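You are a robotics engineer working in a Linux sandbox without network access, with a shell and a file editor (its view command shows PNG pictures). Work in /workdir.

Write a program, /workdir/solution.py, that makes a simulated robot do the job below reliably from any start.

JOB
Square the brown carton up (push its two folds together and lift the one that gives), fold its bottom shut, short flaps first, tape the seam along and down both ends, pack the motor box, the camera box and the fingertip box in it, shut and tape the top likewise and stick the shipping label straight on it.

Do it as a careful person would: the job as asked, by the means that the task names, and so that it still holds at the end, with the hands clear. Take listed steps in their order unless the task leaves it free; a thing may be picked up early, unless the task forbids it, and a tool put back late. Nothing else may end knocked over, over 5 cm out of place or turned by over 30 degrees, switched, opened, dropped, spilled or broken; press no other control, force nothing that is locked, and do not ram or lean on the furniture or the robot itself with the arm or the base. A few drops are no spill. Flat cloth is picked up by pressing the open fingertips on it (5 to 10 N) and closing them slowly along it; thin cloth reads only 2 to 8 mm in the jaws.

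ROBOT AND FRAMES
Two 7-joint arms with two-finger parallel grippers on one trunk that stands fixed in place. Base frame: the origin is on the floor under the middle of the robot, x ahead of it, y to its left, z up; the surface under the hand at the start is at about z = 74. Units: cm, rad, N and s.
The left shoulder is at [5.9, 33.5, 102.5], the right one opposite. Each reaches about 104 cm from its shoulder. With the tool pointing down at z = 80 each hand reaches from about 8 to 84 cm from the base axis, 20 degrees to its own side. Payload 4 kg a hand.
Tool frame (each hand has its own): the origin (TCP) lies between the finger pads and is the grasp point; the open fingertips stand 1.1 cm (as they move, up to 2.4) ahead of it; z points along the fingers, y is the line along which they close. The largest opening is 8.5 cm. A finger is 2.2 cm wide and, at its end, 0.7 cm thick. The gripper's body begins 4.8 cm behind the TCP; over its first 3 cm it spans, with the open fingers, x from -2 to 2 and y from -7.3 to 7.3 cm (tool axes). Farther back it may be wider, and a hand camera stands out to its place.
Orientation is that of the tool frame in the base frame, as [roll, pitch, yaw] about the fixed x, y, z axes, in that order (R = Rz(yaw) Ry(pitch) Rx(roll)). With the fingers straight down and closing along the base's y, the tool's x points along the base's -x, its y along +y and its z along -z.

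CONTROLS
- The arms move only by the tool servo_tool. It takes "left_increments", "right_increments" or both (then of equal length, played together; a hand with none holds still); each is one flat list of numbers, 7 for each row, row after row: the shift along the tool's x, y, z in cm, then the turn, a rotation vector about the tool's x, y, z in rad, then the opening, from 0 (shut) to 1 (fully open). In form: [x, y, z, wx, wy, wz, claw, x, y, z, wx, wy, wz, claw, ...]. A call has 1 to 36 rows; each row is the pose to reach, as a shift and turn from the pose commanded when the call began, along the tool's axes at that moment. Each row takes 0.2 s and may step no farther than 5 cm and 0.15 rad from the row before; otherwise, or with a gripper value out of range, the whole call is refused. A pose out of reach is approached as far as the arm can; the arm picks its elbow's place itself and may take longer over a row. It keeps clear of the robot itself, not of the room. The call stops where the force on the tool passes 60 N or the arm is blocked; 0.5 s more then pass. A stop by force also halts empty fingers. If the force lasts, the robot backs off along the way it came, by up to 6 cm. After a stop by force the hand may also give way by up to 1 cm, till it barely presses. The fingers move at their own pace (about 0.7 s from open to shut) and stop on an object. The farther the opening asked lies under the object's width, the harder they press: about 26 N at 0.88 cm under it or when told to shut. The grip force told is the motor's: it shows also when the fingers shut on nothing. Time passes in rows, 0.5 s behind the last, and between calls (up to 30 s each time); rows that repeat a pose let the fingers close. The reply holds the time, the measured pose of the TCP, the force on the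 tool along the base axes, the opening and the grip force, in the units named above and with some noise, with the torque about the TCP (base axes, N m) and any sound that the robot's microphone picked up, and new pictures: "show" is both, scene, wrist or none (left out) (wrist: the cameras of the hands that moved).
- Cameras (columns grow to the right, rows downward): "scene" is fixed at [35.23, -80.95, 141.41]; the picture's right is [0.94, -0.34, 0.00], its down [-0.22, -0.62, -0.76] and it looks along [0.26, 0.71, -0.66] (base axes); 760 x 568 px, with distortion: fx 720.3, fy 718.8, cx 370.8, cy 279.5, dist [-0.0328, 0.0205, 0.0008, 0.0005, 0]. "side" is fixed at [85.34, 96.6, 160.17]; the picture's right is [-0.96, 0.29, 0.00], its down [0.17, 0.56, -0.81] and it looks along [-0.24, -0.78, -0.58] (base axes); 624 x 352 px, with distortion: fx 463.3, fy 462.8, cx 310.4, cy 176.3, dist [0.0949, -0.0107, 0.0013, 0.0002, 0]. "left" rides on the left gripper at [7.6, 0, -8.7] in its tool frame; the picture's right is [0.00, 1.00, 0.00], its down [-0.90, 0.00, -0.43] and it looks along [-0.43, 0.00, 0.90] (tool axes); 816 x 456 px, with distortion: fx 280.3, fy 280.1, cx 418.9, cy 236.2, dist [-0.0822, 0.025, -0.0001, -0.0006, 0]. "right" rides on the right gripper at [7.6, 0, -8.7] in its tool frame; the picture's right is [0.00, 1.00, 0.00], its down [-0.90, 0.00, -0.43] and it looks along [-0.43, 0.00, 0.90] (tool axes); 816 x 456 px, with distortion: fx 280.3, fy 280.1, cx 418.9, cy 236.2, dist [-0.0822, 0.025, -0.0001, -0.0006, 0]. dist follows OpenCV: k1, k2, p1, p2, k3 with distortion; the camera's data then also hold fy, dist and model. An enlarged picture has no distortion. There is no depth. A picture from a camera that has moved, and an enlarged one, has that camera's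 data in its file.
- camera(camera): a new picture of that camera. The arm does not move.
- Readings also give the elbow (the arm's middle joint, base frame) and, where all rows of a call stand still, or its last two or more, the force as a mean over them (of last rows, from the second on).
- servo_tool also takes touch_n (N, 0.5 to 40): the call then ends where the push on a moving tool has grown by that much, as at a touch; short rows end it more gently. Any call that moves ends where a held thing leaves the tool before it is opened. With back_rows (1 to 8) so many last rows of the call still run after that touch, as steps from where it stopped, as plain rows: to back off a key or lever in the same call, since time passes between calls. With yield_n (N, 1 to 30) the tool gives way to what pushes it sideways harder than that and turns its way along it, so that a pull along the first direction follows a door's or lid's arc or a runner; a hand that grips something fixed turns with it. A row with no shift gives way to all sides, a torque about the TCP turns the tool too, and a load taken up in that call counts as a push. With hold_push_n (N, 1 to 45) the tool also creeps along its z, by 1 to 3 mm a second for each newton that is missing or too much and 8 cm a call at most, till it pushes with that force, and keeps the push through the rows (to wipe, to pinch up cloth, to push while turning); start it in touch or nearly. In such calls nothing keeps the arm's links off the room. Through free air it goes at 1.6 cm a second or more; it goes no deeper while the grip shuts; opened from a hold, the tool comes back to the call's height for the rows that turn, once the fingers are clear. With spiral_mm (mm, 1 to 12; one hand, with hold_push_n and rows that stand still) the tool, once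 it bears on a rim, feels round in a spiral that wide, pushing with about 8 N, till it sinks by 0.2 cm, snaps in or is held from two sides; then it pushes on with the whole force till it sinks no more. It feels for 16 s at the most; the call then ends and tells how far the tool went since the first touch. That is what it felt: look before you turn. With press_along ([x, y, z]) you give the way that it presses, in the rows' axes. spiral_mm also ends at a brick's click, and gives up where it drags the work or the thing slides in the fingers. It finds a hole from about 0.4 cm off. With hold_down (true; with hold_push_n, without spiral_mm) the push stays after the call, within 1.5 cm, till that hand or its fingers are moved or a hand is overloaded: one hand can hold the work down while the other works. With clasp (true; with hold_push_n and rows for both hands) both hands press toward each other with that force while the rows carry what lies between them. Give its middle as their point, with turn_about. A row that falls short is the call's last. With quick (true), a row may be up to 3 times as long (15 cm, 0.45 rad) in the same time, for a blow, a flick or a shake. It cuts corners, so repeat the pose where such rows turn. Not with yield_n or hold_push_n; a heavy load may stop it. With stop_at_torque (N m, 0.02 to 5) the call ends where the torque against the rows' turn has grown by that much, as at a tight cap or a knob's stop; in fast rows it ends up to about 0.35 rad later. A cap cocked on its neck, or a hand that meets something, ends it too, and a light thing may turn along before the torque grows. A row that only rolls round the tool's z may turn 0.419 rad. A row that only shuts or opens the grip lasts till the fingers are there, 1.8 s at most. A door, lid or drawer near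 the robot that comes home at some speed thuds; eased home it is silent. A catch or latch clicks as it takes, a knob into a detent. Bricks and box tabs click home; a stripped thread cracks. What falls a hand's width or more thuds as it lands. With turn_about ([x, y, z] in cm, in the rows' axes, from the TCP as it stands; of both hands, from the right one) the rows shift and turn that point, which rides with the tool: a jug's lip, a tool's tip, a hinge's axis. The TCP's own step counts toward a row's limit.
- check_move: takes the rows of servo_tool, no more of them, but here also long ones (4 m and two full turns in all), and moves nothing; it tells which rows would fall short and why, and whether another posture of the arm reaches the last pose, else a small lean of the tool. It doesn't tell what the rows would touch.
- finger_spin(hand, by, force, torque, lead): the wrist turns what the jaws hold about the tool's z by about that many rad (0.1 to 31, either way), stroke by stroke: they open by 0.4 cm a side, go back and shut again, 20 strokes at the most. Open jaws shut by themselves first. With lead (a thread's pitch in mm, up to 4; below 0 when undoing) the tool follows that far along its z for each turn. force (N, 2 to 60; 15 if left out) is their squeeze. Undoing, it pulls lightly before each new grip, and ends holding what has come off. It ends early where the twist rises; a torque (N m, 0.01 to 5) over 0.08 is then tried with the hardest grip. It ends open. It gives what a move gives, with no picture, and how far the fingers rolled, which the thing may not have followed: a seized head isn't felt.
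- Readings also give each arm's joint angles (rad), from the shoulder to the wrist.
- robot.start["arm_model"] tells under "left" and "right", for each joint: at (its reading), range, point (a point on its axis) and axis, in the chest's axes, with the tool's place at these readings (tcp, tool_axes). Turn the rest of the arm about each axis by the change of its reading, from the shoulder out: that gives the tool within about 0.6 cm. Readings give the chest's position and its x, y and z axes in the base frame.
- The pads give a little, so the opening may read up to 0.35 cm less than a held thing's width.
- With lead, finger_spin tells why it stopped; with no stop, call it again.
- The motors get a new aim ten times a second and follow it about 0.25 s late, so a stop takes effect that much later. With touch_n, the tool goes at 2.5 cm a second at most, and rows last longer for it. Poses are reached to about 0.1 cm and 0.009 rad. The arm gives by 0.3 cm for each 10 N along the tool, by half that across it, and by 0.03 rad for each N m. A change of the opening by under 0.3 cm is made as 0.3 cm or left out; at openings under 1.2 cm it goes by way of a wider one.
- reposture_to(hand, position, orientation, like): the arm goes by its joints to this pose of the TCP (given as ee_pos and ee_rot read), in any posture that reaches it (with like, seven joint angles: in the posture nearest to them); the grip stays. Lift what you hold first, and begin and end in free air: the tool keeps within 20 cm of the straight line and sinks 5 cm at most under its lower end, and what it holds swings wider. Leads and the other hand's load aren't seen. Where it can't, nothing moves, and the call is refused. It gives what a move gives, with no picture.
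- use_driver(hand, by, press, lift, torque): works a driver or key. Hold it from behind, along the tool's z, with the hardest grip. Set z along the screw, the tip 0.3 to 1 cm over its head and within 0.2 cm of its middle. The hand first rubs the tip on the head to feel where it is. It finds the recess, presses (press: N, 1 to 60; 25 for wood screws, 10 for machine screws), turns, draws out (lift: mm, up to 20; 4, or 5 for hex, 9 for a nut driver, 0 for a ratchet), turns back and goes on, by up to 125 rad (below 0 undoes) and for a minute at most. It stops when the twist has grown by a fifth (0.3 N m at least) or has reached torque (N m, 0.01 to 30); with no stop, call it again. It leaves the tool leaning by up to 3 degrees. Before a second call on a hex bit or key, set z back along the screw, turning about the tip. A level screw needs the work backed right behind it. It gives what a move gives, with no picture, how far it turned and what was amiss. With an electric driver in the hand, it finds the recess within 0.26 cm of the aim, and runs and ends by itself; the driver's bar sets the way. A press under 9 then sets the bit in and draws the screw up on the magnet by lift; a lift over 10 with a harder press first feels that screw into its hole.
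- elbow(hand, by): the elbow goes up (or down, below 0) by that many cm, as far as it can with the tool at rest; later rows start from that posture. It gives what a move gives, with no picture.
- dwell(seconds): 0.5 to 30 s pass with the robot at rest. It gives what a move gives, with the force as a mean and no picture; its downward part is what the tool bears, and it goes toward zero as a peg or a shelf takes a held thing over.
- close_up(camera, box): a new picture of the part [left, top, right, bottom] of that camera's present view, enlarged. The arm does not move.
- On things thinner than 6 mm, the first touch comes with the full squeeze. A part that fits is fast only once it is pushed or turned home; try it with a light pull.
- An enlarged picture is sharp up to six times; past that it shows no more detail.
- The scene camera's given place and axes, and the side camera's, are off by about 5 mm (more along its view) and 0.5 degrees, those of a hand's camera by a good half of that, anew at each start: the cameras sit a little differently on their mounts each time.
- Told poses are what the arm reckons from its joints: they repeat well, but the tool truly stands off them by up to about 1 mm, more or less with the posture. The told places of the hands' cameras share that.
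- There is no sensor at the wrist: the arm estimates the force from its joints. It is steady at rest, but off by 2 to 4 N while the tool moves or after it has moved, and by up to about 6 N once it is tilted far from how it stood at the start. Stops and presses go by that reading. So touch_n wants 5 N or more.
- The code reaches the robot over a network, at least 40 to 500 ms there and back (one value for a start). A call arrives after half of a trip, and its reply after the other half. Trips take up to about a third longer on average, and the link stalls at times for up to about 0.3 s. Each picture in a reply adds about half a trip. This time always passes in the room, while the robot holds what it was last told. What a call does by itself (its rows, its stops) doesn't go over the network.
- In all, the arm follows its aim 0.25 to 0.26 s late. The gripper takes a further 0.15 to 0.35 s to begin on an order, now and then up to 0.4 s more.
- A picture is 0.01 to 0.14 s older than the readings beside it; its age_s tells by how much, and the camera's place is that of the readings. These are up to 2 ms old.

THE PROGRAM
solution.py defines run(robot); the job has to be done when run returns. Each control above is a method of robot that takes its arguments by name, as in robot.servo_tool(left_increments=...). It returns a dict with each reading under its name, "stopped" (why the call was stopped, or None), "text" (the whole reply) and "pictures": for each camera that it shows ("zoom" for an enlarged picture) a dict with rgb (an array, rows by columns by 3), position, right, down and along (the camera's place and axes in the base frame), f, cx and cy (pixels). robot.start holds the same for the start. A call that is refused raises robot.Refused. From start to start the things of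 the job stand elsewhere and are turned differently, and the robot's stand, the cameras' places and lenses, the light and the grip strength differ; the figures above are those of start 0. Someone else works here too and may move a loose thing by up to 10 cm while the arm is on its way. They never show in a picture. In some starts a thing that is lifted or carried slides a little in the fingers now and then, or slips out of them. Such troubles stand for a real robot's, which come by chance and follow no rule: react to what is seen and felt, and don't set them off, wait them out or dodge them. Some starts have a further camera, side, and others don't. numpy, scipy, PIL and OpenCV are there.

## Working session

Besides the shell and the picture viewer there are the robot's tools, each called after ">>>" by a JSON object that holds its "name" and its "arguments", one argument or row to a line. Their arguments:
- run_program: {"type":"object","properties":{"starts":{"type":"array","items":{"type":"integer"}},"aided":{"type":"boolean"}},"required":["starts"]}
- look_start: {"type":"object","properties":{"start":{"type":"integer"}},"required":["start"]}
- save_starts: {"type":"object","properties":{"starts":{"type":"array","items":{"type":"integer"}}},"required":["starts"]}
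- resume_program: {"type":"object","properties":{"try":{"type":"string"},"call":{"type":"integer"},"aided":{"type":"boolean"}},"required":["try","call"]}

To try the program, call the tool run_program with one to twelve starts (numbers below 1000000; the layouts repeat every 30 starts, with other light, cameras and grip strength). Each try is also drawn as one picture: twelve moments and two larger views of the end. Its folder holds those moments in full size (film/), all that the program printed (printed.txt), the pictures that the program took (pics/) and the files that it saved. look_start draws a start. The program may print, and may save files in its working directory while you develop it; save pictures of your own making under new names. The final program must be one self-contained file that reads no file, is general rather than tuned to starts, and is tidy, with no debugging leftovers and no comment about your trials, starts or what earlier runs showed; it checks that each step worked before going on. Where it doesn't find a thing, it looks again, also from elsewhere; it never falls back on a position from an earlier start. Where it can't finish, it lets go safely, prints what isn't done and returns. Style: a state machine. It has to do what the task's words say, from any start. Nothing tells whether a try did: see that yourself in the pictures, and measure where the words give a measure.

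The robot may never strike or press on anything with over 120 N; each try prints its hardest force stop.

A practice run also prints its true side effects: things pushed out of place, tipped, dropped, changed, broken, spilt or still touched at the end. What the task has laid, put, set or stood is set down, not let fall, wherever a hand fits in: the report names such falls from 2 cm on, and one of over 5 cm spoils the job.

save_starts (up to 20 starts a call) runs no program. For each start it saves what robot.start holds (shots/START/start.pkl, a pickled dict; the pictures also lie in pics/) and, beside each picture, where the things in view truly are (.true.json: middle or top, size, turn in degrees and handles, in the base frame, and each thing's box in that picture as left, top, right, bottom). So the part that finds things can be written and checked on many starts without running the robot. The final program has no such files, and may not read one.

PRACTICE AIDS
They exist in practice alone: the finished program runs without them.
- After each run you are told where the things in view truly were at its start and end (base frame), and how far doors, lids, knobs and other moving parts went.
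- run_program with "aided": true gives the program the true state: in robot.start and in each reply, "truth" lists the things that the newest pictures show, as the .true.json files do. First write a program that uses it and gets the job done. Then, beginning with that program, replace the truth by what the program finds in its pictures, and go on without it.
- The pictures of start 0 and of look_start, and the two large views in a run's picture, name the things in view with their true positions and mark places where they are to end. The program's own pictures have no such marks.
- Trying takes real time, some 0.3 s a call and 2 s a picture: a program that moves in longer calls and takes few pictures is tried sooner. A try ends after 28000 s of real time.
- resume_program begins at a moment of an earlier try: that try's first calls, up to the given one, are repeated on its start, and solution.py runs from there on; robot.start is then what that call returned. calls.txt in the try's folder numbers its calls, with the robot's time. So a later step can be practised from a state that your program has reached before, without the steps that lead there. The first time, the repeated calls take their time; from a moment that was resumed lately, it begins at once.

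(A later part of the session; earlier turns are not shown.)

```bash
cd /workdir; sed -n 1,520p parts/f_job.py
```

```text
# --------------------------------------------------------------------------------------------------- job

# Where the arms reach all round the carton with ease, and the narrower range in which they can tape it: middle and spread.
HANDY = np.array([[47.0, -19.0, 8.0], [10, 12, 16]])
HANDY_FOR_TAPE = np.array([[48.0, -18.0, 17.0], [5, 8, 7]])
SHIFTS = (0, 3, 6, 9)
FLAPS = dict.fromkeys(("left", "right", "near", "far"), 8)
STEPS = ["square the carton", "fold the bottom shut", "tape the bottom", *(f"pack the {name}" for name in BOXES),
         "shut the top", "tape the top", "stick the label on"]


def moved(first, second, period=360, slack=1.0):
    """Whether two places differ by more than looking twice would explain, times `slack`."""
    return np.hypot(first.x - second.x, first.y - second.y) > 1.2 * slack or abs(wrap(first.yaw - second.yaw, period)) > 8 * slack


def skewed(carton, skew):
    """The lying carton with its walls at another angle and its lowest wall where it is."""
    x, y, _ = carton.at(HALF_V * (cos(carton.skew) - cos(skew)))
    return carton._replace(x=x, y=y, skew=skew)


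def opened_up(flat, shift):
    x, y, _ = flat.at(-shift)
    return skewed(flat._replace(x=x, y=y), 28)


Held = namedtuple("Held", "name width way_back")


class Job:
    """The state machine. Each state looks first, acts, and returns the next state; on Trouble it is tried again."""

    def __init__(self, robot):
        self.rig = Rig(robot)
        self.mounts, self.gains = dict.fromkeys(HANDS, np.zeros(6)), dict.fromkeys(HANDS, np.ones(3))
        self.bench, self.carton, self.places, self.packed = None, None, {}, {}
        self.held, self.grip, self.fallen = {}, None, set()
        self.gun_home, self.taping_grip, self.strips, self.taped = None, GUN_GRIP, [], False
        self.visits, self.troubles, self.troubled, self.done = Counter(), Counter(), False, []

    def run(self, state="survey"):
        while state:
            try:
                self.visits[state] += 1
                if self.visits[state] > 16:
                    break
                state, self.troubled = getattr(self, state)(), False
            except (Trouble, self.rig.robot.Refused) as trouble:
                print(f"{state}: {trouble}")
                key = state, len(self.done)
                self.troubles[key] += 1
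                self.troubled = True
                self.back_off()
                if self.troubles[key] > 3:
                    break
        self.let_go()
        missing = [step for step in STEPS if step not in self.done]
        print("Not done: " + ", ".join(missing) + "." if missing else "The carton is packed, taped and labelled.")

    def finished(self, step):
        if step not in self.done:
            self.done.append(step)

    def took(self, hand, name, grip, load, way_back):
        self.held[hand], self.grip, self.rig.load[hand] = Held(name, self.rig.width(hand), way_back), grip, load
        self.fallen.discard(name)

    def emptied(self, hand):
        self.held.pop(hand, None)
        self.rig.load[hand] = NO_LOAD

    def still_holds(self, hand):
        """Whether a hand's load is still in its jaws; if not, it has fallen about there. The label is too thin to tell."""
        if hand in self.held and self.rig.width(hand) < 0.6 * self.held[hand].width - 0.1:
            name, pose = self.held[hand].name, self.rig.pose(hand)
            print(f"The {name} has slipped from the jaws.")
            x, y, _ = pose.p + pose.R @ self.rig.load[hand][:, :3].mean(0)
            self.places[name] = Place(x, y, self.places[name].yaw)
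            self.fallen.add(name)
            self.emptied(hand)
        return hand in self.held

    # Keeping clear

    def things(self, *but):
        but += tuple(held.name for held in self.held.values())
        return [solid for name, place in self.places.items() if name not in but for solid in blocks_of(name, place)]

    def around(self, *but):
        """The blocks of everything but the carton and the things named."""
        return self.bench.blocks + self.things(*but)

    def everything(self, *but):
        return self.around(*but) + [self.carton.bounds()]

    def back_off(self):
        """Draws the hands back and up from wherever they were interrupted."""
        for hand in HANDS:
            self.rig.resync(hand)
            pose = self.rig.aim[hand]
            rise = min(16, 109 - pose.p[2])
            if self.still_holds(hand) and pose.p[2] < 120:
                rise = max(rise, 6)
            back = shifted(pose, -pose.R[:, 2] * 2)
            for _ in range(2):
                if rise < 1 or not self.rig.move({hand: [back, above(back, rise)]}, cm=2):
                    break

    def let_go(self):
        """Puts back what is still held and takes both hands away from the work."""
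        try:
            for hand in filter(self.still_holds, HANDS):
                name, _, way_back = self.held[hand]
                if name == "gun":
                    self.return_gun()
                else:
                    plan = self.rig.plan(hand, [(0, way_back)], self.everything("feeder"))
                    self.rig.begin({hand: plan}, self.everything(), settle=False)
                    self.set_down(hand, plan)
            for hand in HANDS if self.carton else ():
                self.rig.park(hand, self.everything())
        except (Trouble, self.rig.robot.Refused) as trouble:
            print(f"clearing away: {trouble}")

    # Looking

    def snap(self, hand, load_hidden=True):
        picture = self.rig.note(self.rig.robot.camera(camera=hand))["pictures"][hand]
        view = View(picture, np.vstack([self.rig.balls(each, self.rig.load[each] if load_hidden else NO_LOAD) for each in HANDS]))
        view.calibrate(self.mounts[hand], self.gains[hand])
        return view

    def look(self, options, blocks=None):
        """Pictures from the best of the options given for one hand or both."""
        blocks = blocks or self.everything()
        if len(options) == 2:
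            plans = self.rig.plan_both(options, blocks)
        else:
            plans = {hand: self.rig.plan(hand, choices, blocks, load=self.rig.load[hand]) for hand, choices in options.items()}
        self.rig.begin(plans, blocks, settle=False)
        return [self.snap(hand) for hand in options]

    def watch(self, *guesses, **steps):
        """Looks at the carton from both sides and measures its place and the angles named in `steps`."""
        for azimuth, elevation, distance in ((105, 52, 42), (135, 62, 48)):
            views = self.look({hand: sights(self.carton.centre, self.carton.yaw + SIDE[hand] * azimuth, elevation, distance)
                               for hand in HANDS if hand not in self.held})
            match = Match(views, Carton.shape, self.things())
            fits = [match.fit(guess, {"x": 3, "y": 3, "yaw": 8, **steps}, 6) for guess in guesses or [self.carton]]
            carton = max(fits, key=lambda fit: match.tally(fit)[0] if -5 < fit.skew < 135 else -np.inf)
            if match.agreement(carton) > 0.88:
                self.carton = carton
                return views
        raise Trouble("the carton is not seen as it should be")

    def confirm(self, *hands, slack=1):
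        """A last look from where the hands stand ready: the carton must still be where it was measured."""
        match = Match([self.snap(hand) for hand in hands], Carton.shape, self.things())
        carton = match.fit(self.carton, {"x": 2, "y": 2, "yaw": 6}, 3, hold=600)
        if moved(carton, self.carton, slack=slack):
            self.carton = carton
            raise Trouble("the carton has been moved")

    def make_sure(self, name, hand):
        """A last look from where a hand stands ready: the thing must still be where it was found."""
        known, views, fallen = self.places[name], [self.snap(hand)], name in self.fallen
        if fallen or name == "label":
            match = Match(views, partial(shape_at, name), self.carton.blocks() if name in BOXES else [])
            self.places[name] = match.fit(known, {"x": 0.8, "y": 0.8, "yaw": 4}, 3, hold=200)
            seen = match.agreement(self.places[name]) > (0.6 if fallen else 0.85)
        else:
            seen = self.see(name, views)
        if not seen or moved(known, self.places[name], 180 if name in BOXES else 360, 2 if fallen else 1):
            raise Trouble(f"the {name} has been moved")

    def glance(self, target, azimuth, elevation, distance):
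        """A picture of a point, by the hand on its side of the carton; none if that hand cannot get there."""
        hand = "left" if target[1] > self.carton.y else "right"
        options = sights(target, SIDE[hand] * azimuth, elevation, distance)
        return self.look({hand: options}) if self.rig.rate(hand, options, self.everything()) else []

    def searching(self, name):
        """Pictures to find a thing in: from above its last place, from farther off, then from all sides of the carton."""
        last = np.array([*self.places[name][:2], KINDS[name].level])
        for sight in ((160, 74, 32), (100, 65, 44), (200, 60, 44)):
            yield from self.glance(last, *sight)
        for u, v, azimuth in ((-28, 0, 110), (28, 0, 110), (0, -14, 180), (0, 16, 60)):
            yield from self.glance(on_bench(self.carton.at(u, v), 3), azimuth, 68, 42)

    def look_for(self, name):
        """Finds a thing; one that has fallen or does not show as usual is measured from two sides."""
        views = []
        for view in self.searching(name):
            views.append(view)
            if name not in self.fallen and self.see(name, [view]):
                return self.places[name]
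            if name != "label" and self.see_fallen(name, views[-2:]):
                middle = frame_of(self.places[name], KINDS[name].level)[0]
                if self.see_fallen(name, self.glance(middle, 70, 62, 30) + self.glance(middle, 165, 62, 30) + [view]):
                    return self.places[name]
        raise Trouble(f"the {name} is not seen")

    def see_fallen(self, name, views):
        """Like see, for a box or the gun on whichever side it rests; the gun may also lie on the carton."""
        things, top = self.things(name), self.carton.at(up=SHUT_TOP)[2] - TABLE
        if name in BOXES:
            place = find_fallen_box(name, views, things + self.carton.blocks(), barred=self.bench.blocks)
        else:
            place = find_fallen_gun(views, things + self.carton.blocks()) or find_fallen_gun(views, things, top)
        if place and name == "gun" and lies_flat(place):
            self.places[name] = Place(*place[:3])
        elif place:
            self.places[name] = place
            self.fallen.add(name)
        return place is not None

    def see(self, name, views):
        """Updates a thing's place from pictures; False if they do not show it."""
        hiding = self.carton.blocks() if self.carton else []
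        if name in BOXES:
            hiding += [solid for other in ("gun", "label", "tape roll") if other in self.places for solid in blocks_of(other, self.places[other])]
        place = find(name, views, hiding, self.bench.blocks if self.bench and name != "gun" else [])
        if place:
            self.places[name] = place
            if name == "label":
                self.places["feeder"] = place
        return place is not None

    def look_round(self):
        """Brings the places of the loose things up to date; those not seen keep their last place."""
        for hand, names in (("left", [name for name in ("label", *BOXES) if name in self.places]), ("right", ["gun"])):
            middle = np.mean([(*self.places[name][:2], TABLE + 3) for name in names], 0)
            views = self.look({hand: sights(middle, SIDE[hand] * 120, 72, 42)})
            for name in names:
                self.see(name, views)

    def survey(self):
        """Looks over the bench from several sides, finds how the cameras sit on their mounts, and finds the things."""
        rig, again = self.rig, self.visits["survey"] - 1
        unknown = [MAST, block((80, 0, 88), np.eye(3), (42, 200, 30)), block((45, 0, 80), np.eye(3), (60, 200, 14))]
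        rig.play({hand: [opened(above(rig.aim[hand], max(0, 107 - rig.aim[hand].p[2])), 1.0)] for hand in HANDS})
        views = {hand: [self.snap(hand)] for hand in HANDS}
        for x, azimuth, elevation, roll in ((42, 180, 78, 180), (52, 170, 58, 180), (48, 90, 74, 0)):
            options = {hand: sights(np.array([x, y + again * 5 * (-1) ** again, 76.0]), SIDE[hand] * azimuth, elevation, 47, (roll,))
                       for hand, y in (("left", 10), ("right", -42))}
            for hand, view in zip(HANDS, self.look(options, unknown)):
                views[hand].append(view)
        self.mounts, self.gains = find_mounts(views), {hand: colour_gain(views[hand]) for hand in HANDS}
        for hand in HANDS:
            for view in views[hand]:
                view.calibrate(self.mounts[hand], self.gains[hand])
        views = views["left"] + views["right"]
        self.bench, self.places = find_bench(views), {}
        unseen = [name for name in ("gun", "label", *BOXES) if not self.see(name, views)]
        self.places.update(find_bystanders(views))
        carton = find_flat_carton(views, self.things())
        unseen += ["bench"] * (self.bench is None) + ["carton"] * (carton is None)
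        if unseen:
            raise Trouble("not seen: " + ", ".join(unseen))
        self.carton, self.gun_home = carton, self.places["gun"]
        return "place_flat"

    # Squaring the carton

    def placings(self, carton, places, wanted, front=0.5, margin=0.0):
        """The cost of standing a carton at places: too near other things, or over the bench's edge."""
        gap, nearest = carton.gaps(places, self.around())
        return crowding(gap - margin, wanted) + 3 * np.maximum(self.bench.front + front - nearest, 0)

    def opening_costs(self, places):
        """Rough costs (places, SHIFTS) of opening the flat carton at places and sliding it right meanwhile."""
        flat, u = self.carton, np.c_[-sin(places[:, 2]), cos(places[:, 2]), np.zeros(len(places))]

        def finger_gaps(reach, heights):
            balls = [[[*on_bench(place + along * reach + [aside, 0, 0], height), 1.3] for height in heights]
                     for aside in (-3, 0, 3) for place, along in zip(places, u)]
            return gap_to_blocks(np.array(balls), self.around()).reshape(3, -1).max(0)

        cost = self.placings(flat, places, 2) + crowding(finger_gaps(22.7, (1.5, 4)), 2) + crowding(finger_gaps(-22.7, (1.5, 4)), 2)
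        totals = []
        for shift in SHIFTS:
            front = places + u * (9.1 - shift)
            totals.append(self.placings(flat._replace(skew=135), front + u * 6.5, 2.5) + self.placings(flat._replace(skew=22), front - u * 8.6, 2.5)
                          + crowding(finger_gaps(-21.5 - shift, (7.5,)), 2)
                          + np.linalg.norm(front[:, :2] - [49, -18], axis=1) ** 2 / 100 + shift / 12)
        return (cost + np.abs(places[:, 2]) / 10)[:, None] + np.transpose(totals)

    def opening_plans(self, flat, shift):
        return self.rig.plan_both({hand: opening_options(hand, flat, shift) for hand in HANDS}, self.around(), tried=5)

    def best_opening(self, places, tries):
        """The best way to open and square the flat carton at one of some places: its cost, the carton there, and the shift."""
        def cost_at(way):
            flat = self.carton.moved_to(way)
            return cost_of(lambda: self.opening_plans(flat, way[3]), lambda: self.squaring_plans(opened_up(flat, way[3])))

        ways = np.array([(*place, shift) for place in places for shift in SHIFTS])
        cost, row = best_place(ways, self.opening_costs(places).ravel(), cost_at, tries, 7)
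        return cost, self.carton.moved_to(ways[row or 0]), ways[row or 0, 3]

    def place_flat(self):
        """Drags the flat carton to where there is room to open it, unless it lies there."""
        if self.visits["place_flat"] > 1:
            self.watch()
        here = self.best_opening(np.array([self.carton[:3]]), 3)[0]
        if here < 7 + 2 * self.visits["place_flat"]:
            return "open_up"
        places = np.array(list(product(np.arange(self.bench.front + 15, self.bench.front + 23, 1.2), np.arange(-44, -12, 1.2), (-6, 0, 6))))
        cost, goal, _ = self.best_opening(places, 6)
        if min(here, cost) == np.inf:
            raise Trouble("there is no room to open the carton")
        if here < cost + 1.5 * self.visits["place_flat"]:
            return "open_up"
        plans = self.rig.plan_both({hand: drag_options(hand, self.rig.arms[hand].shoulder, self.carton, goal) for hand in HANDS}, self.around())
        self.start(plans)
        self.play(plans, 1, 2)
        self.play(plans, 2, 3, cm=0.5, rest=1)
        self.play(plans, 3, 4, cm=1.2, rad=0.04)
        self.carton = goal
        self.play(plans, 4, 5)
        return "place_flat"

    def start(self, plans):
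        """Brings the hands to the starts of their plans and makes sure of the carton."""
        self.rig.begin(plans, self.everything())
        self.confirm(*plans)

    def play(self, plans, first, end=None, **options):
        self.rig.play({hand: plan.path[first:end] for hand, plan in plans.items()}, **options)

    def open_up(self):
        """Pushes the two folds together and lifts the right one, which gives."""
        if self.visits["open_up"] > 1:
            self.watch(self.carton._replace(skew=FLAT), self.carton._replace(skew=25), skew=8)
            if self.carton.skew > 16:
                return "square"
            self.carton = self.carton._replace(skew=max(self.carton.skew, FLAT))
        cost, _, shift = self.best_opening(np.array([self.carton[:3]]), 3)
        if cost == np.inf:
            return "place_flat"
        plans = self.opening_plans(self.carton, shift)
        self.start(plans)
        self.play(plans, 1, 2, cm=3)
        self.play(plans, 2, 7, cm=0.5, rad=0.05)
        self.play(plans, 7, 12, cm=1.2, rad=0.06, rest=5)
        self.play(plans, 12, 16, cm=1.2, rad=0.06)
        self.carton = opened_up(self.carton, shift)
        self.play(plans, 16)
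        return "square"

    def squaring_plans(self, carton):
        swept = [solid for skew in np.linspace(carton.skew, 135, 4) for solid in skewed(carton, skew).blocks()[5:8]]
        return self.rig.pair({"left": self.rig.rate("left", overbend_options("left", carton), self.around() + swept, tried=12),
                              "right": self.rig.rate("right", overbend_options("right", carton), self.around())})

    def square(self):
        """Folds the walls far past square and holds them there, since they spring back, until they rest square."""
        self.watch(*(skewed(self.carton, skew) for skew in (30, 60, 90)), skew=12)
        if self.carton.skew < 16:
            return "open_up"
        if self.carton.skew > 86:
            self.finished("square the carton")
            self.look_round()
            return "turn"
        plans = self.squaring_plans(self.carton)
        self.start(plans)
        self.play(plans, 1, 2, cm=2.5)
        self.play(plans, 2, 3, cm=0.6, rest=1)
        self.play(plans, 3, 10, cm=1.2, rest=2)
        for pose in between(*plans["right"].path[9:11], 7):
            if np.linalg.norm(self.rig.force("right")) < 13:
                self.rig.play({"right": [pose]}, rest=2)
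        self.rig.wait(5)
        self.play(plans, 11, 13, cm=1.5)
        self.carton = skewed(self.carton, 90)
        self.play(plans, 13, cm=3)
        return "square"

    # Turning it over

    def station(self, roll, *works):
        """The best place for the carton in that attitude; works make the plans for what is to be done there, the last first."""
        carton, (middle, spread) = self.carton._replace(roll=roll), HANDY_FOR_TAPE if self.taping_plans in works else HANDY
        places = np.array(list(product(np.arange(38, 60, 2.0), np.arange(-36, -6, 2.0), (0, 7, 13, 18, 24))))
        rough = self.placings(carton, places, 5, -0.5, 1.7 + self.visits["askew"]) + (((places - middle) / spread) ** 2).sum(1)

        def cost_at(place):
            goal = carton.moved_to(place)
            swept = max(self.placings(stage, [stage[:3]], 2, -9)[0] for stage in carry_stages(self.carton, goal)[1:-1])
            return swept + cost_of(*(partial(work, goal) for work in (*works, partial(self.carry_plans, self.carton))))

        cost, row = best_place(places, rough, cost_at, 8, 3 + 4.8 * len(works))
        if row is not None:
            return carton.moved_to(places[row])
        if len(works) < 2:
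            raise Trouble("there is no place to work on the carton")
        return self.station(roll, *works[1:])

    def carry_plans(self, start, goal):
        return self.rig.plan_both({hand: carry_options(hand, start, goal) for hand in HANDS}, self.around(), tried=10)

    def rolling_plans(self, carton):
        return self.carry_plans(carton, carton._replace(roll=carton.roll + (-90 if carton.sealed else 90)))

    def carry(self, goal):
        plans = self.carry_plans(self.carton, goal)
        self.start(plans)
        self.play(plans, 1, 2)
        self.play(plans, 2, 3, cm=0.7, rest=2)
        self.carton = goal
        self.play(plans, 3, 11, cm=1.5, rad=0.08)
        self.play(plans, 11, 12, cm=0.3)
        self.rig.release({hand: plan.path[12:13] for hand, plan in plans.items()}, cm=0.7)
        self.play(plans, 13)

    def turn(self):
        """Rolls the carton by quarter turns till the end to be worked on is up; one that stands askew is set down anew."""
        wanted = -90 if self.carton.sealed else 90
        if self.visits["turn"] > 1:
            self.watch_rolled()
        if self.carton.roll == wanted:
            return "pack" if self.carton.sealed else "fold_short"
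        if self.carton.roll % 90:
            self.visits["askew"] += 1
            self.look_round()
        else:
            self.make_room(self.rolling_plans)
        roll = np.clip(90 * round(self.carton.roll / 90 + 0.55 * np.sign(wanted)), -90, 90)
        works = {90: (self.taping_plans, self.bottom_plans, self.short_plans), 0: (self.rolling_plans,),
                 -90: (self.taping_plans, self.top_plans, self.short_plans, self.packing_plans)}
        self.carry(self.station(roll, *works[roll]))
        return "turn"

    def watch_rolled(self):
        """Like watch, for a carton that may lie on another side than thought, or have come down on something."""
        sealed = self.carton.sealed
        views = self.watch() if sealed else self.watch(self.carton, self.carton._replace(roll=90 - self.carton.roll))
        match = Match(views, Carton.shape, self.things())
        if sealed:
            self.carton = match.fit(as_tape_tells(views, self.carton), {"x": 1, "y": 1, "yaw": 3, **FLAPS})
        askew = match.fit(self.carton, {"x": 3, "y": 1, "yaw": 3, "roll": 10})
        if abs(askew.roll - self.carton.roll) > 12 and match.agreement(askew) > match.agreement(self.carton) + 0.025:
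            self.carton = askew

    def make_room(self, work, hard=12):
        """Moves the carton to a better place if the arms can hardly do a work on it where it stands."""
        key = work.__name__, len(self.done)
        if cost_of(partial(work, self.carton)) > hard + 6 * self.visits[key]:
            self.visits[key] += 1
            self.carry(self.station(self.carton.roll, work))
            self.watch()

    # Folding the flaps

    def short_plans(self, carton):
        return self.rig.plan_both({hand: short_flap_options(hand, carton, 120 if carton.sealed else 163) for hand in HANDS}, self.around())

    def fold_short(self):
        """Folds both short flaps at once, so that the carton stays put; the bottom's so far that they stay in."""
        sealed = self.carton.sealed
        views = self.watch_flaps("left", "right")
        if not sealed and min(self.carton.left, self.carton.right) > 45:
            self.carton = self.carton._replace(**{hand: short_flap_angle(views, self.carton, SIDE[hand]) for hand in HANDS})
        if min(self.carton.left, self.carton.right) > (52 if sealed else 87):
            return "fold_top" if sealed else "fold_bottom"
        self.make_room(self.short_plans)
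        plans = self.short_plans(self.carton)
        self.start(plans)
        self.play(plans, 1, 2)
        self.play(plans, 2, 11, cm=1.3)
        self.rig.wait(3)
        self.carton = self.carton.folded(63 if sealed else 95, 0)
        self.play(plans, 11, cm=2.5)
        return "fold_short"

    def watch_flaps(self, *flaps):
        """Like watch, for flaps of which each may have stayed open."""
        angles = product(*({getattr(self.carton, flap), 0} for flap in flaps))
        return self.watch(*(self.carton._replace(**dict(zip(flaps, each))) for each in angles), **dict.fromkeys(flaps, 15))

    def flaps_folded(self):
        """Whether both long flaps stand as folded card springs back; if not, they are taken to be open."""
        self.watch_flaps("near", "far")
        if all(38 < angle < 80 for angle in (self.carton.near, self.carton.far)):
            return True
        self.carton = self.carton.folded(63 if self.carton.sealed else 92, 0)
        return False

    def bottom_plans(self, carton):
        return self.rig.plan_both({hand: long_flap_options(hand, carton, 1.5, 96) for hand in HANDS}, self.around())

    def fold_bottom(self):
        """Folds both long flaps at once over the short ones."""
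        if self.visits["fold_bottom"] > 1 and self.flaps_folded():
            self.finished("fold the bottom shut")
            return "fetch_gun"
        self.make_room(self.bottom_plans)
        plans = self.bottom_plans(self.carton)
        self.start(plans)
        self.play(plans, 1, 2)
        self.play(plans, 2, 8, cm=1.3)
        self.rig.wait(2)
        self.carton = self.carton.folded(92, 50)
        self.play(plans, 8, cm=2.5)
        return "fold_bottom"

    def top_plans(self, carton):
        """Plans for the left hand at the near flap, the right one on the short flaps, and the right one at the far flap."""
        hold, nears = short_flap_hold(carton), long_flap_options("left", carton, 4, 98)
        plans = self.rig.plan_both({"left": [(cost, path[:2] + path[1:8]) for cost, path in nears],
                                    "right": [(0, hold + [opened(hold[-1], 0.62)] * 5 + [opened(hold[0], 0.62)])]}, self.around())
        far = self.rig.plan("right", long_flap_options("right", carton, 5, 95, (1, -1)), self.around(), beside=plans["left"].balls[-1])
        return {"near": plans["left"]._replace(path=nears[plans["left"].index][1]), "hold": plans["right"], "far": far}

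    def fold_top(self):
        """The right hand holds the short flaps down while the left folds and pins the near flap; then it folds the far one."""
        if self.visits["fold_top"] > 1 and self.flaps_folded():
```

View /workdir/runs/063_start360/film.png

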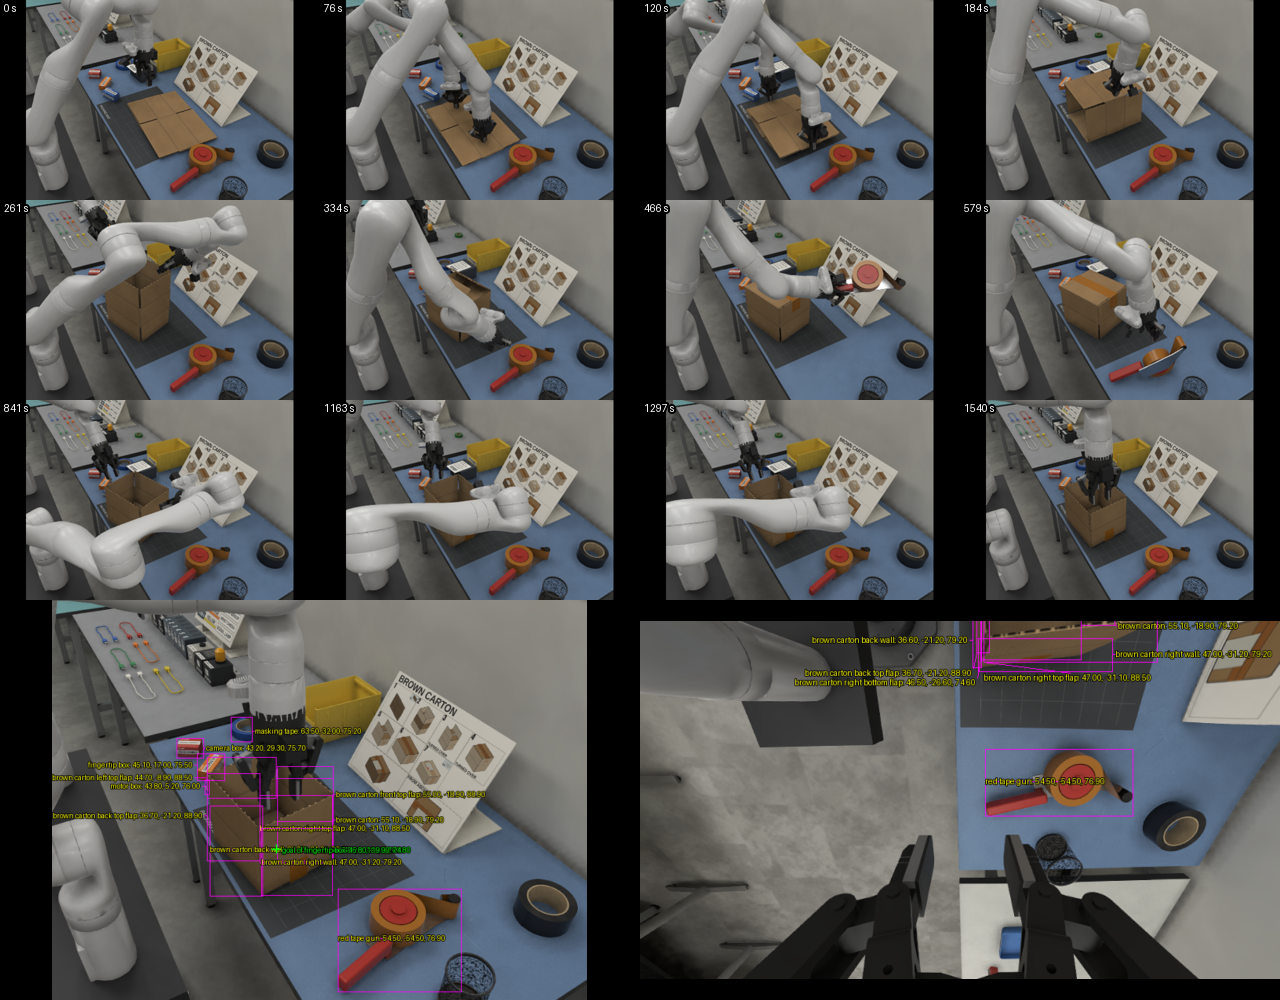

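```bash
cd /workdir; sed -n 520,1000p parts/f_job.py
```

```text
        if self.visits["fold_top"] > 1 and self.flaps_folded():
            self.finished("shut the top")
            return "fetch_gun"
        self.make_room(self.top_plans)
        rig, carton = self.rig, self.carton
        near, hold, far = self.top_plans(carton).values()
        self.start({"left": near, "right": hold})
        rig.play({"left": near.path[1:2], "right": hold.path[1:2]})
        rig.play({"right": hold.path[2:3]}, cm=1, rest=1)
        rig.grip("right", 0.62)
        rig.play({"left": near.path[2:8]}, cm=1.3, rest=1)
        self.carton = carton.folded(90, 0)._replace(near=90)
        rig.release({"right": hold.path[-1:]}, cm=2)
        if not rig.travel("right", far, self.everything()):
            raise Trouble("the right hand finds no way behind the far flap")
        rig.play({"right": far.path[:2]})
        rig.play({"right": far.path[2:8]}, cm=1.3)
        rig.wait(2)
        self.carton = carton.folded(88, 50)
        rig.play({"left": near.path[8:], "right": far.path[8:]}, cm=2)
        return "fold_top"

    # Taping

    def fetch_gun(self):
        """Takes the tape gun by its handle; one that lies badly is taken as it can be, and first laid down properly."""
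        if self.taped and self.troubles["fetch_gun", len(self.done)] > 2:
            print("The tape gun is not put back.")
            return "check_tape"
        if not self.taped:
            self.make_room(self.taping_plans)
        rig, place = self.rig, self.look_for("gun")
        at_home = lies_flat(place) and self.gun_home and not moved(place, self.gun_home, slack=2.5)
        if self.taped and at_home:
            return "check_tape"
        if lies_flat(place) and not at_home and "gun" not in self.fallen:
            self.gun_home = place
        grip, plan = self.gun_grip_at(place)
        if plan is None:
            self.pull_free("gun", ["right"], [gun_taking(place, grip)[-1] for _, grip in makeshift_grips(place)], self.gun_home)
            return "fetch_gun"
        rig.begin({"right": plan}, self.everything())
        rig.play({"right": plan.path[1:2]})
        self.make_sure("gun", "right")
        path = gun_taking(self.places["gun"], grip)
        rig.play({"right": path[1:]}, cm=1.5, rest=1, touch_n=20)
        if abs(rig.grip("right", 0) - (3.3 if grip.side % 180 else 2.0)) > 0.7:
            rig.grip("right", path[-1].opening)
            raise Trouble("the tape gun's handle is not in the jaws")
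        self.took("right", "gun", grip, gun_load(grip), None)
        rig.move({"right": [opened(above(path[-1], 11), 0)]}, cm=3)
        return "tape" if grip == GUN_GRIP and not self.taped else "return_gun"

    def gun_grip_at(self, place):
        """The best grip on the gun and the plan to take it, if any, with a view to what is to be done with it next."""
        rig, blocks = self.rig, self.everything("gun")
        grips = [(0, GUN_GRIP)] if lies_flat(place) else []
        if "gun" in self.fallen or not grips:
            grips += makeshift_grips(place)
        plans = rig.rate("right", [(cost, gun_taking(place, grip)) for cost, grip in grips], blocks + blocks_of("gun", place)[:2])
        laters = {index: self.gun_plans(self.carton, grip) if grip == GUN_GRIP and not self.taped
                  else rig.rate("right", gun_returns(self.gun_home, grip), blocks, gun_load(grip))
                  for index, (_, grip) in enumerate(grips) if any(plan.index == index for plan in plans[:40])}
        plan = min((plan for plan in plans if laters.get(plan.index)), key=lambda plan: onward(plan, laters[plan.index]), default=None)
        return (grips[plan.index][1], plan) if plan else (None, None)

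    def measure_grip(self):
        """Measures how the gun sits in the jaws; False if it is gone."""
        rig = self.rig
        view, pose = self.snap("right", load_hidden=False), rig.pose("right")
        if not self.still_holds("right"):
            return False

        def shape_of(grip, eye):
            p, R = hand_on_gun(grip)
            return gun_shape(pose.p - pose.R @ R.T @ p, pose.R @ R.T, eye)

        match = Match([view], shape_of)
        guess = max((self.grip._replace(lean=self.grip.lean + turn) for turn in sorted(range(-30, 46, 5), key=abs)), key=match.agreement)
        self.grip = match.fit(guess, {"lean": 3, "along": 0.6, "high": 0.3}, 4, hold=200)
        rig.load["right"] = gun_load(self.grip)
        return True

    def gun_sits_well(self):
        return self.measure_grip() and abs(self.grip.lean - GUN_GRIP.lean) < 9 and abs(self.grip.along - GUN_GRIP.along) < 1.5

    def bear(self, inward, wanted, give, free, hand="right"):
        """Moves a hand in or out till it presses as hard as wanted, and tells how far in it went."""
        rig, start, depth = self.rig, self.rig.aim[hand], 0
        for _ in range(7):
            missing = wanted + (rig.force(hand) - free) @ inward
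            if abs(missing) < wanted / 4:
                return depth
            depth += np.clip(missing * give, -0.35, 0.35)
            rig.play({hand: [shifted(start, inward * depth)]}, rest=2)
        if missing > wanted / 2:
            raise Trouble(f"the {hand} hand meets nothing to press on")
        return depth

    def tape(self):
        """Lays one strip up the right end, along the seam and down the left end, while the left hand holds the carton."""
        if not self.gun_sits_well():
            return "return_gun"
        if self.troubled or self.strips:
            self.watch(near=12, far=12)
        rig, carton, self.taping_grip = self.rig, self.carton, self.grip
        try:
            gun, ahead, beside, behind = self.taping_plans(carton).values()
        except Trouble:
            return "return_gun"
        rig.begin({"left": ahead, "right": gun}, self.everything())
        self.confirm("left")
        self.hold_down(ahead)
        self.carton = carton.folded(90, 90)

        def roll(stretch, shift=0, cm=1.0):
            rig.play({"right": [shifted(pose, shift) for pose in taping(carton, TAPE_WAY[stretch], self.grip)]}, cm=cm, rad=0.06, rest=2)

        def press_on_top(stretch, wanted, give):
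            longer = self.bear(-Z, wanted, give, free) / sin(TAPE_WAY[stretch][-1][2])
            self.grip = self.grip._replace(along=self.grip.along + longer)

        if not self.gun_sits_well():
            rig.release({"left": ahead.path[:1]}, cm=2)
            return "return_gun"
        roll("near", cm=3)
        free = rig.force("right")
        roll("start")
        shift = carton.u * self.bear(carton.u, 6.5, 0.13, free)
        roll("foot", shift)
        rig.sounds.clear()
        roll("up", shift)
        press_on_top("up", 11, 0.025)
        roll("first third")
        self.hold_down(beside, instead_of=ahead)
        press_on_top("first third", 10, 0.04)
        roll("second third")
        press_on_top("second third", 9, 0.05)
        roll("last third")
        self.hold_down(behind, instead_of=beside)
        roll("past", cm=0.7)
        for beyond in np.arange(0, 4, 0.7):
            roll("over", carton.u * beyond, cm=0.7)
            if (rig.force("right") - free)[2] < 6:
                break
        roll("in", carton.u * beyond, cm=0.7)
        shift = carton.u * (beyond - self.bear(-carton.u, 7.5, 0.1, free))
        roll("down", shift)
        self.strips.append(not any("snap" in sound for sound in rig.sounds))
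        roll("cut", shift)
        off, up = taping(carton, TAPE_WAY["away"], self.grip)
        rig.play({"right": [off]}, cm=1)
        rig.release({"left": behind.path[:1]}, cm=2)
        rig.park("left", self.everything())
        rig.move({"right": [up]}, cm=3)
        self.taped = self.strips[-1] or len(self.strips) > 1
        return "return_gun" if self.taped else "tape"

    def hold_down(self, plan, instead_of=None):
        rig = self.rig
        if instead_of:
            rig.release({"left": [above(instead_of.path[-1], 7)]}, cm=2)
            rig.grip("left", 0)
            if not rig.travel("left", plan, self.everything()):
                raise Trouble("the left hand finds no way to its next hold")
        rig.play({"left": plan.path[:1]}, rest=2)
        rig.play({"left": plan.path[1:2]}, cm=2.5)
        rig.play({"left": plan.path[2:]}, cm=0.6, rest=1)

    def gun_plans(self, carton, grip):
        return self.rig.rate("right", [(0, taping(carton, sum(TAPE_WAY.values(), []), grip))], self.around("gun"), gun_load(grip))

    def taping_plans(self, carton):
        """Plans for the gun as it last sat in the jaws, and for the left hand's three holds."""
        rig, blocks = self.rig, self.around("gun")
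        ends = dict(zip(TAPE_WAY, 3 * (np.cumsum([len(way) for way in TAPE_WAY.values()]) - 1)))
        stretches = np.s_[ends["first third"]::-6], np.s_[ends["first third"]:ends["last third"] + 1:2], np.s_[ends["last third"]:-3:6]
        ways = []
        for gun in self.gun_plans(carton, self.taping_grip)[:6:2]:
            plans = {"gun": gun}
            for (name, hold), stretch in zip(TAPE_HOLDS.items(), stretches):
                rate = partial(rig.rate, "left", hold_options(carton, **hold), blocks, beside=np.vstack(gun.balls[stretch]))
                found = rate(tried=10) or rate(tried=30)
                if not found:
                    break
                plans[name] = found[0]
            else:
                ways.append((sum(plan.cost for plan in plans.values()), plans))
                if ways[-1][0] < 9:
                    break
        if not ways:
            raise Trouble("the arms have no way to tape the carton")
        return min(ways, key=lambda way: way[0])[1]

    def return_gun(self):
        """Lays the tape gun back where it was taken from; one that has slipped from the jaws is picked up again."""
        rig = self.rig
        if not self.measure_grip():
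            return "fetch_gun"
        grip = as_laid_down(self.grip)
        plan = rig.plan("right", gun_returns(self.gun_home, grip), self.everything(), load=gun_load(grip))
        rig.begin({"right": plan}, self.everything())
        if not self.measure_grip():
            return "fetch_gun"
        _, near, down, *away = gun_returns(self.gun_home, as_laid_down(self.grip))[plan.index][1]
        rig.play({"right": [near]}, cm=3, rest=1)
        rig.move({"right": [above(down, -2)]}, cm=0.5, touch_n=9)
        if not self.still_holds("right"):
            self.back_off()
            return "fetch_gun"
        rig.grip("right", away[0].opening)
        self.emptied("right")
        self.places["gun"] = self.gun_home
        if self.grip.side:
            self.fallen.add("gun")
        rig.release({"right": [shifted(pose, rig.aim["right"].p - down.p) for pose in away]}, cm=2)
        return "check_tape" if self.taped and not self.grip.side else "fetch_gun"

    def check_tape(self):
        """The flaps must stay shut, and the tape must show along the seam and down both ends; else another strip is laid."""
        views, self.taped = self.watch(near=12, far=12), False
        if min(self.carton.near, self.carton.far) < 76:
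            return "fetch_gun" if len(self.strips) < 4 else None
        self.carton = self.carton._replace(near=90, far=90)
        if tape_shows(views, self.carton) is None:
            ends = {hand: self.carton.at(SIDE[hand] * HALF_U, up=2) for hand in HANDS}
            views += self.look({hand: sights(ends[hand], self.carton.yaw + SIDE[hand] * 100, 40, 30) for hand in HANDS})
        if tape_shows(views, self.carton):
            self.finished("tape the top" if self.carton.sealed else "tape the bottom")
        elif len(self.strips) < 3:
            return "fetch_gun"
        self.strips = []
        if self.carton.sealed:
            return "take_label"
        self.carton = self.carton._replace(sealed=True).folded(0, 0)
        self.look_round()
        return "turn"

    # Packing

    def pick_options(self, name, holds):
        """Options for holds (lean, offset) on a box from either end; the index of an option is twice that of its hold."""
        place, options = self.places[name], []
        for (lean, offset), turn in product(holds, (0, 180)):
            down = holding_box(name, place._replace(yaw=place.yaw + turn), lean, offset, 1.8)
            options.append((abs(offset) / 1.5 + abs(lean) / 30, [above(down, 14), above(down, 7), down]))
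        return options

    def pick_plans(self, hand, name, holds):
        """The plans to pick a box up, each with its hold."""
        plans = self.rig.rate(hand, self.pick_options(name, holds), self.everything(name), tried=2 * len(holds))
        return [(holds[plan.index // 2], plan) for plan in plans]

    def slot_plans(self, hand, name, holds, carton):
        """The plans to set a box into its slot, best first, for each hold that allows it."""
        ways = list(product(holds, slots_for(name, {**self.packed, **self.places}[name], carton, self.packed), (0, 180)))
        downs = [holding_box(name, place._replace(yaw=place.yaw + turn), *hold, 0.9) for hold, place, turn in ways]
        options = [(0, [above(down, 21.5), above(down, 10), above(down, 5), down]) for down in downs]
        yielding = carton._replace(skew=90, **{flap: max(getattr(carton, flap) - 9, -2) for flap in FLAPS})
        walls = [solid for k, solid in enumerate(yielding.blocks()) if not 4 <= k < 8]
        plans = {}
        for plan in self.rig.rate(hand, options, self.around(name) + walls, tried=len(options)):
            plans.setdefault(ways[plan.index][0], []).append(plan)
        return plans

    def packing_plans(self, carton):
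        """Plans for the left hand, which is nearest to the boxes, at the slots that are hardest to reach."""
        plans = {}
        for name in ("motor box", "camera box"):
            ways = [best for best, *_ in self.slot_plans("left", name, [(0, 0), (13, 0)], carton).values()]
            plans[name] = min(ways, key=lambda plan: plan.cost, default=Plan(6, None, None, None, None))
        return plans

    def pack(self):
        """Picks the next box up; one that no hand can take straight to its slot is first drawn to a better place."""
        name = next((name for name in BOXES if name not in self.packed), None)
        if name is None:
            return "fold_short"
        if self.visits["pack"] > 1:
            self.watch(**FLAPS)
        if name in self.fallen and self.lies_inside(name, self.look({"left": sights(self.carton.centre, 180, 78, 42)})):
            return "pack"
        self.look_for(name)
        holds = list(product((0, 7, 13), (0, 1.2, -1.2)))
        slots = {hand: self.slot_plans(hand, name, holds, self.carton) for hand in HANDS}
        easiest = {hand: min(best.cost for best, *_ in slots[hand].values()) for hand in HANDS if slots[hand]}
        if not easiest:
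            self.carry(self.station(self.carton.roll, self.packing_plans))
            return "pack"
        ways = [(onward(plan, slots[hand][hold]), hand, hold, plan)
                for hand in easiest for hold, plan in self.pick_plans(hand, name, holds) if hold in slots[hand]]
        cost, hand, hold, plan = min(ways, key=lambda way: way[0], default=(np.inf, None, None, None))
        if cost > min(easiest.values()) + 8.5 + 5 * self.visits[name]:
            self.visits[name] += 1
            takers = [hand for hand in easiest if easiest[hand] < min(easiest.values()) + 3]
            self.pull_free(name, takers, [path[-1] for _, path in self.pick_options(name, holds[:1])])
            return "pack"
        self.pick(hand, name, hold, plan)
        return "stow"

    def pick(self, hand, name, hold, plan):
        rig = self.rig
        rig.begin({hand: plan}, self.everything())
        rig.play({hand: plan.path[1:2]})
        self.make_sure(name, hand)
        down = min((path[-1] for _, path in self.pick_options(name, [hold])), key=lambda pose: np.linalg.norm(pose.R - plan.path[-1].R))
        rig.play({hand: [above(down, 4)]})
        rig.play({hand: [down]}, cm=1, touch_n=14)
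        size = size_of(name, self.places[name])
        if not min(size) - 0.55 < rig.grip(hand, 0) < size[1] + 0.55:
            rig.grip(hand, down.opening)
            raise Trouble(f"the {name} is not in the jaws")
        self.took(hand, name, hold, box_load(size, *hold), [above(down, 14), above(down, 3), down])
        rig.move({hand: [opened(above(down, 14), 0)]}, cm=3)

    def set_down(self, hand, plan):
        """Lowers the held thing along a plan till it touches, lets go and leaves the same way."""
        rig, path = self.rig, plan.path
        rig.play({hand: [opened(pose, 0) for pose in path[:-1]]}, cm=2.5)
        for touch in (7, 14):
            rig.move({hand: [opened(above(path[-1], -0.4), 0)]}, cm=0.5, touch_n=touch)
            if rig.pose(hand).p[2] < path[-1].p[2] + 0.8 or not self.still_holds(hand):
                break
        rig.grip(hand, path[-1].opening)
        self.emptied(hand)
        rig.release({hand: path[-2::-1]}, cm=3)

    def stow(self):
        """Sets the held box into its slot and looks that it lies there."""
        hand = next(filter(self.still_holds, HANDS), None)
        if hand is None:
            return "pack"
        if self.troubled:
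            self.watch(**FLAPS)
        name = self.held[hand].name
        plan, *_ = self.slot_plans(hand, name, [self.grip], self.carton).get(self.grip, [None])
        if plan is None:
            raise Trouble(f"the {name} cannot be brought to its slot")
        self.rig.begin({hand: plan}, self.everything(), settle=False)
        self.confirm(OTHER[hand], hand, slack=2)
        self.set_down(hand, plan)
        self.places[name] = Place(*plan.path[-1].p[:2], self.carton.yaw)
        self.fallen.add(name)
        self.lies_inside(name, [self.snap(hand)])
        return "pack"

    def lies_inside(self, name, views):
        carton = self.carton
        outside = [block(carton.at(u * (HALF_U + 101), v * (HALF_V + 101)), yawed(carton.yaw), (200, 200, 40))
                   for u, v in ((1, 0), (-1, 0), (0, 1), (0, -1))]
        place = spot(name, views, [], CARTON_FLOOR, outside) or find_fallen_box(name, views, [], CARTON_FLOOR, outside)
        if place:
            self.packed[name] = place
            del self.places[name]
            self.finished(f"pack the {name}")
        return place is not None

    def pull_free(self, name, takers, grips, home=None):
        """Draws a thing along, by a fingertip on its top, to where one of the hands named can take it by one of some grips."""
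        rig, place, blocks = self.rig, self.places[name], self.everything(name)
        own, mesh = blocks_of(name, place), np.array(list(product(np.linspace(-1, 1, 4), repeat=3)))
        top = own[0].centre + Z * (np.abs(own[0].R[2]) @ own[0].half)
        shifts = np.array([yawed(way) @ X * reach for way in range(0, 360, 15) for reach in (4, 7, 11, 16, 24)])
        swept = (np.vstack([solid.centre + (mesh * solid.half) @ solid.R.T for solid in own])
                 + shifts[:, None, None] * np.linspace(0, 1, 9)[:, None, None])
        gaps = gap_to_blocks(np.pad(swept, [(0, 0)] * 3 + [(0, 1)]), blocks)
        clear = (gaps.min(1) > np.minimum(gaps[:, 0] - 0.1, 0.7)) & (top[0] + shifts[:, 0] > self.bench.front + 2 + 1.5 * own[0].half.max())

        def awkwardness(grip, hand):
            span = np.linalg.norm(grip.p + shifts - grip.R[:, 2] * WRIST - rig.arms[hand].shoulder, axis=1)
            gap = gap_to_blocks(hand_balls(grip.p + shifts, grip.R, grip.opening), blocks)
            return crowding(gap, 3.5) + (np.maximum(span - 60, 0) + np.maximum(36 - span, 0)) / 3

        costs = np.min([awkwardness(grip, hand) for grip in grips for hand in takers], 0) + np.linalg.norm(shifts, axis=1) / 15
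        costs += np.linalg.norm(shifts[:, :2] + place[:2] - home[:2], axis=1) / 6 if home else 0
        best = [k for k in np.argsort(costs) if clear[k]]
        for tried in (best[:3], best[3:15:2]):
            options = [(costs[k] + cost, path) for k in tried for cost, path in pull_options(top, shifts[k])]
            ways = [(plan, hand) for hand in HANDS if options for plan in rig.rate(hand, options, blocks)[:1]]
            if ways:
                break
        else:
            raise Trouble(f"no hand can get at the {name}")
        plan, hand = min(ways, key=lambda way: way[0].cost)
        rig.begin({hand: plan}, self.everything())
        self.make_sure(name, hand)
        self.play({hand: plan}, 1, 2, rest=2)
        free = rig.force(hand)
        self.play({hand: plan}, 2, 3, cm=0.4, rest=2)
        rig.play({hand: [above(plan.path[3], -self.bear(-Z, 11, 0.03, free, hand))]}, cm=0.8)
        self.places[name] = place._replace(**dict(zip("xy", (plan.path[3].p - plan.path[2].p)[:2] + place[:2])))
        self.play({hand: plan}, 4)

    # Labelling

    def label_plans(self, carton):
        """The plan to take the label, by a hold in which it can also be laid on; its cost is that of both."""
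        takings = [(abs(pinch.turn) / 20, label_taking(self.places["label"], pinch)) for pinch in LABEL_HOLDS]
        takes = self.rig.rate("left", takings, self.around("label", "feeder") + [carton.bounds()])
        lays = self.rig.rate("left", [(0, label_laying(*label_place(carton), pinch)) for pinch in LABEL_HOLDS], self.around())
        plans = [take._replace(cost=onward(take, [lay for lay in lays if lay.index == take.index])) for take in takes]
        if not any(plan.cost < np.inf for plan in plans):
            raise Trouble("the left hand has no way to the label")
        return {"left": min(plans, key=lambda plan: plan.cost)}

    def take_label(self):
        """Pinches the label's overhanging end and peels it off the feeder."""
        if "left" in self.held:
            return "lay_label"
        rig, known = self.rig, self.look_for("label")
        self.make_room(self.label_plans, 16)
        plan = self.label_plans(self.carton)["left"]
        rig.begin({"left": plan}, self.everything())
        self.make_sure("label", "left")
        path = plan.path
        rig.play({"left": path[1:2]}, cm=3)
        rig.play({"left": path[2:3]}, cm=1)
        rig.grip("left", 0)
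        hanging = [[*(Z * finger_reach(0) + yawed(known.yaw) @ [5, aside, -4] @ path[-1].R), 4] for aside in (-2.5, 2.5)]
        self.took("left", "label", LABEL_HOLDS[plan.index], np.array(hanging), [opened(pose, 0.3) for pose in path[:1:-1]])
        for pose, cm, rad in zip(path[3:], (0.4, 0.5, 1.2, 1.2), (0.04, 0.1, 0.1, 0.1)):
            rig.release({"left": [pose]}, cm=cm, rad=rad)
        return "lay_label"

    def measure_pinch(self):
        """How the label hangs from the left hand, as the right one sees it; None if it is neither seen nor felt."""
        view, pose = self.snap("right", load_hidden=False), self.rig.pose("left")
        match = Match([view], lambda pinch, _: placed(LABEL_SHAPE, *hanging_label(pose, pinch)))
        pinch = match.fit(self.grip, {"turn": 5, "droop": 8}, 4, hold=30)
        if match.agreement(pinch) > 0.62:
            return pinch
        return self.grip if self.rig.width("left") > 0.015 else None

    def lay_label(self):
        """Lays the label down from its far end, which the right hand presses while the left one lets go."""
        if self.troubled:
            self.watch()
        rig, (middle, way) = self.rig, label_place(self.carton)
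        lay = rig.plan("left", [(0, label_laying(middle, way, self.grip))], self.around())
        press = rig.plan("right", press_options([middle + way * 3.7], way), self.around(), beside=np.vstack(lay.balls[::3]))
        rig.begin({"left": lay, "right": press}, self.everything())
        self.confirm("right")
        pinch = self.measure_pinch()
        if pinch is None:
            self.emptied("left")
            return "take_label"
        if abs(pinch.turn - self.grip.turn) > 4 and self.visits["lay_label"] < 4:
            self.grip = pinch
            return "lay_label"
        for pose, cm in zip(lay.path[1:5], (2, 0.6, 0.6, 0.6)):
            rig.release({"left": [pose]}, cm=cm)
        rig.play({"right": press.path[1:2]})
        rig.play({"right": press.path[2:3]}, cm=0.4, rest=2)
        rig.grip("left", 0.25)
        self.emptied("left")
        del self.places["label"]
        rig.release({"left": lay.path[5:6]}, cm=0.5)
        rig.play({"left": lay.path[6:]})
        rig.release({"right": press.path[3:]}, cm=2)
        return "press_label"

    def press_label(self):
        """Presses the label down all along, and looks that it lies straight on the shut carton."""
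        rig, (middle, way) = self.rig, label_place(self.carton)
        plan = rig.plan("right", press_options([middle + way * along for along in (3.7, 0, -3.7)], way), self.around())
        rig.begin({"right": plan}, self.everything())
        rig.play({"right": plan.path[1:2]})
        rig.play({"right": plan.path[2:-1]}, cm=0.6)
        rig.play({"right": plan.path[-1:]})
        views = self.look({hand: sights(middle, SIDE[hand] * 120, 65, 34) for hand in HANDS})
        label = label_on(views, self.carton)
        if label is None or abs(wrap(label.yaw - self.carton.yaw - 90, 180)) > 8:
            print("The label does not lie straight on the carton.")
        else:
            self.finished("stick the label on")
        return None


def run(robot):
    Job(robot).run()
```

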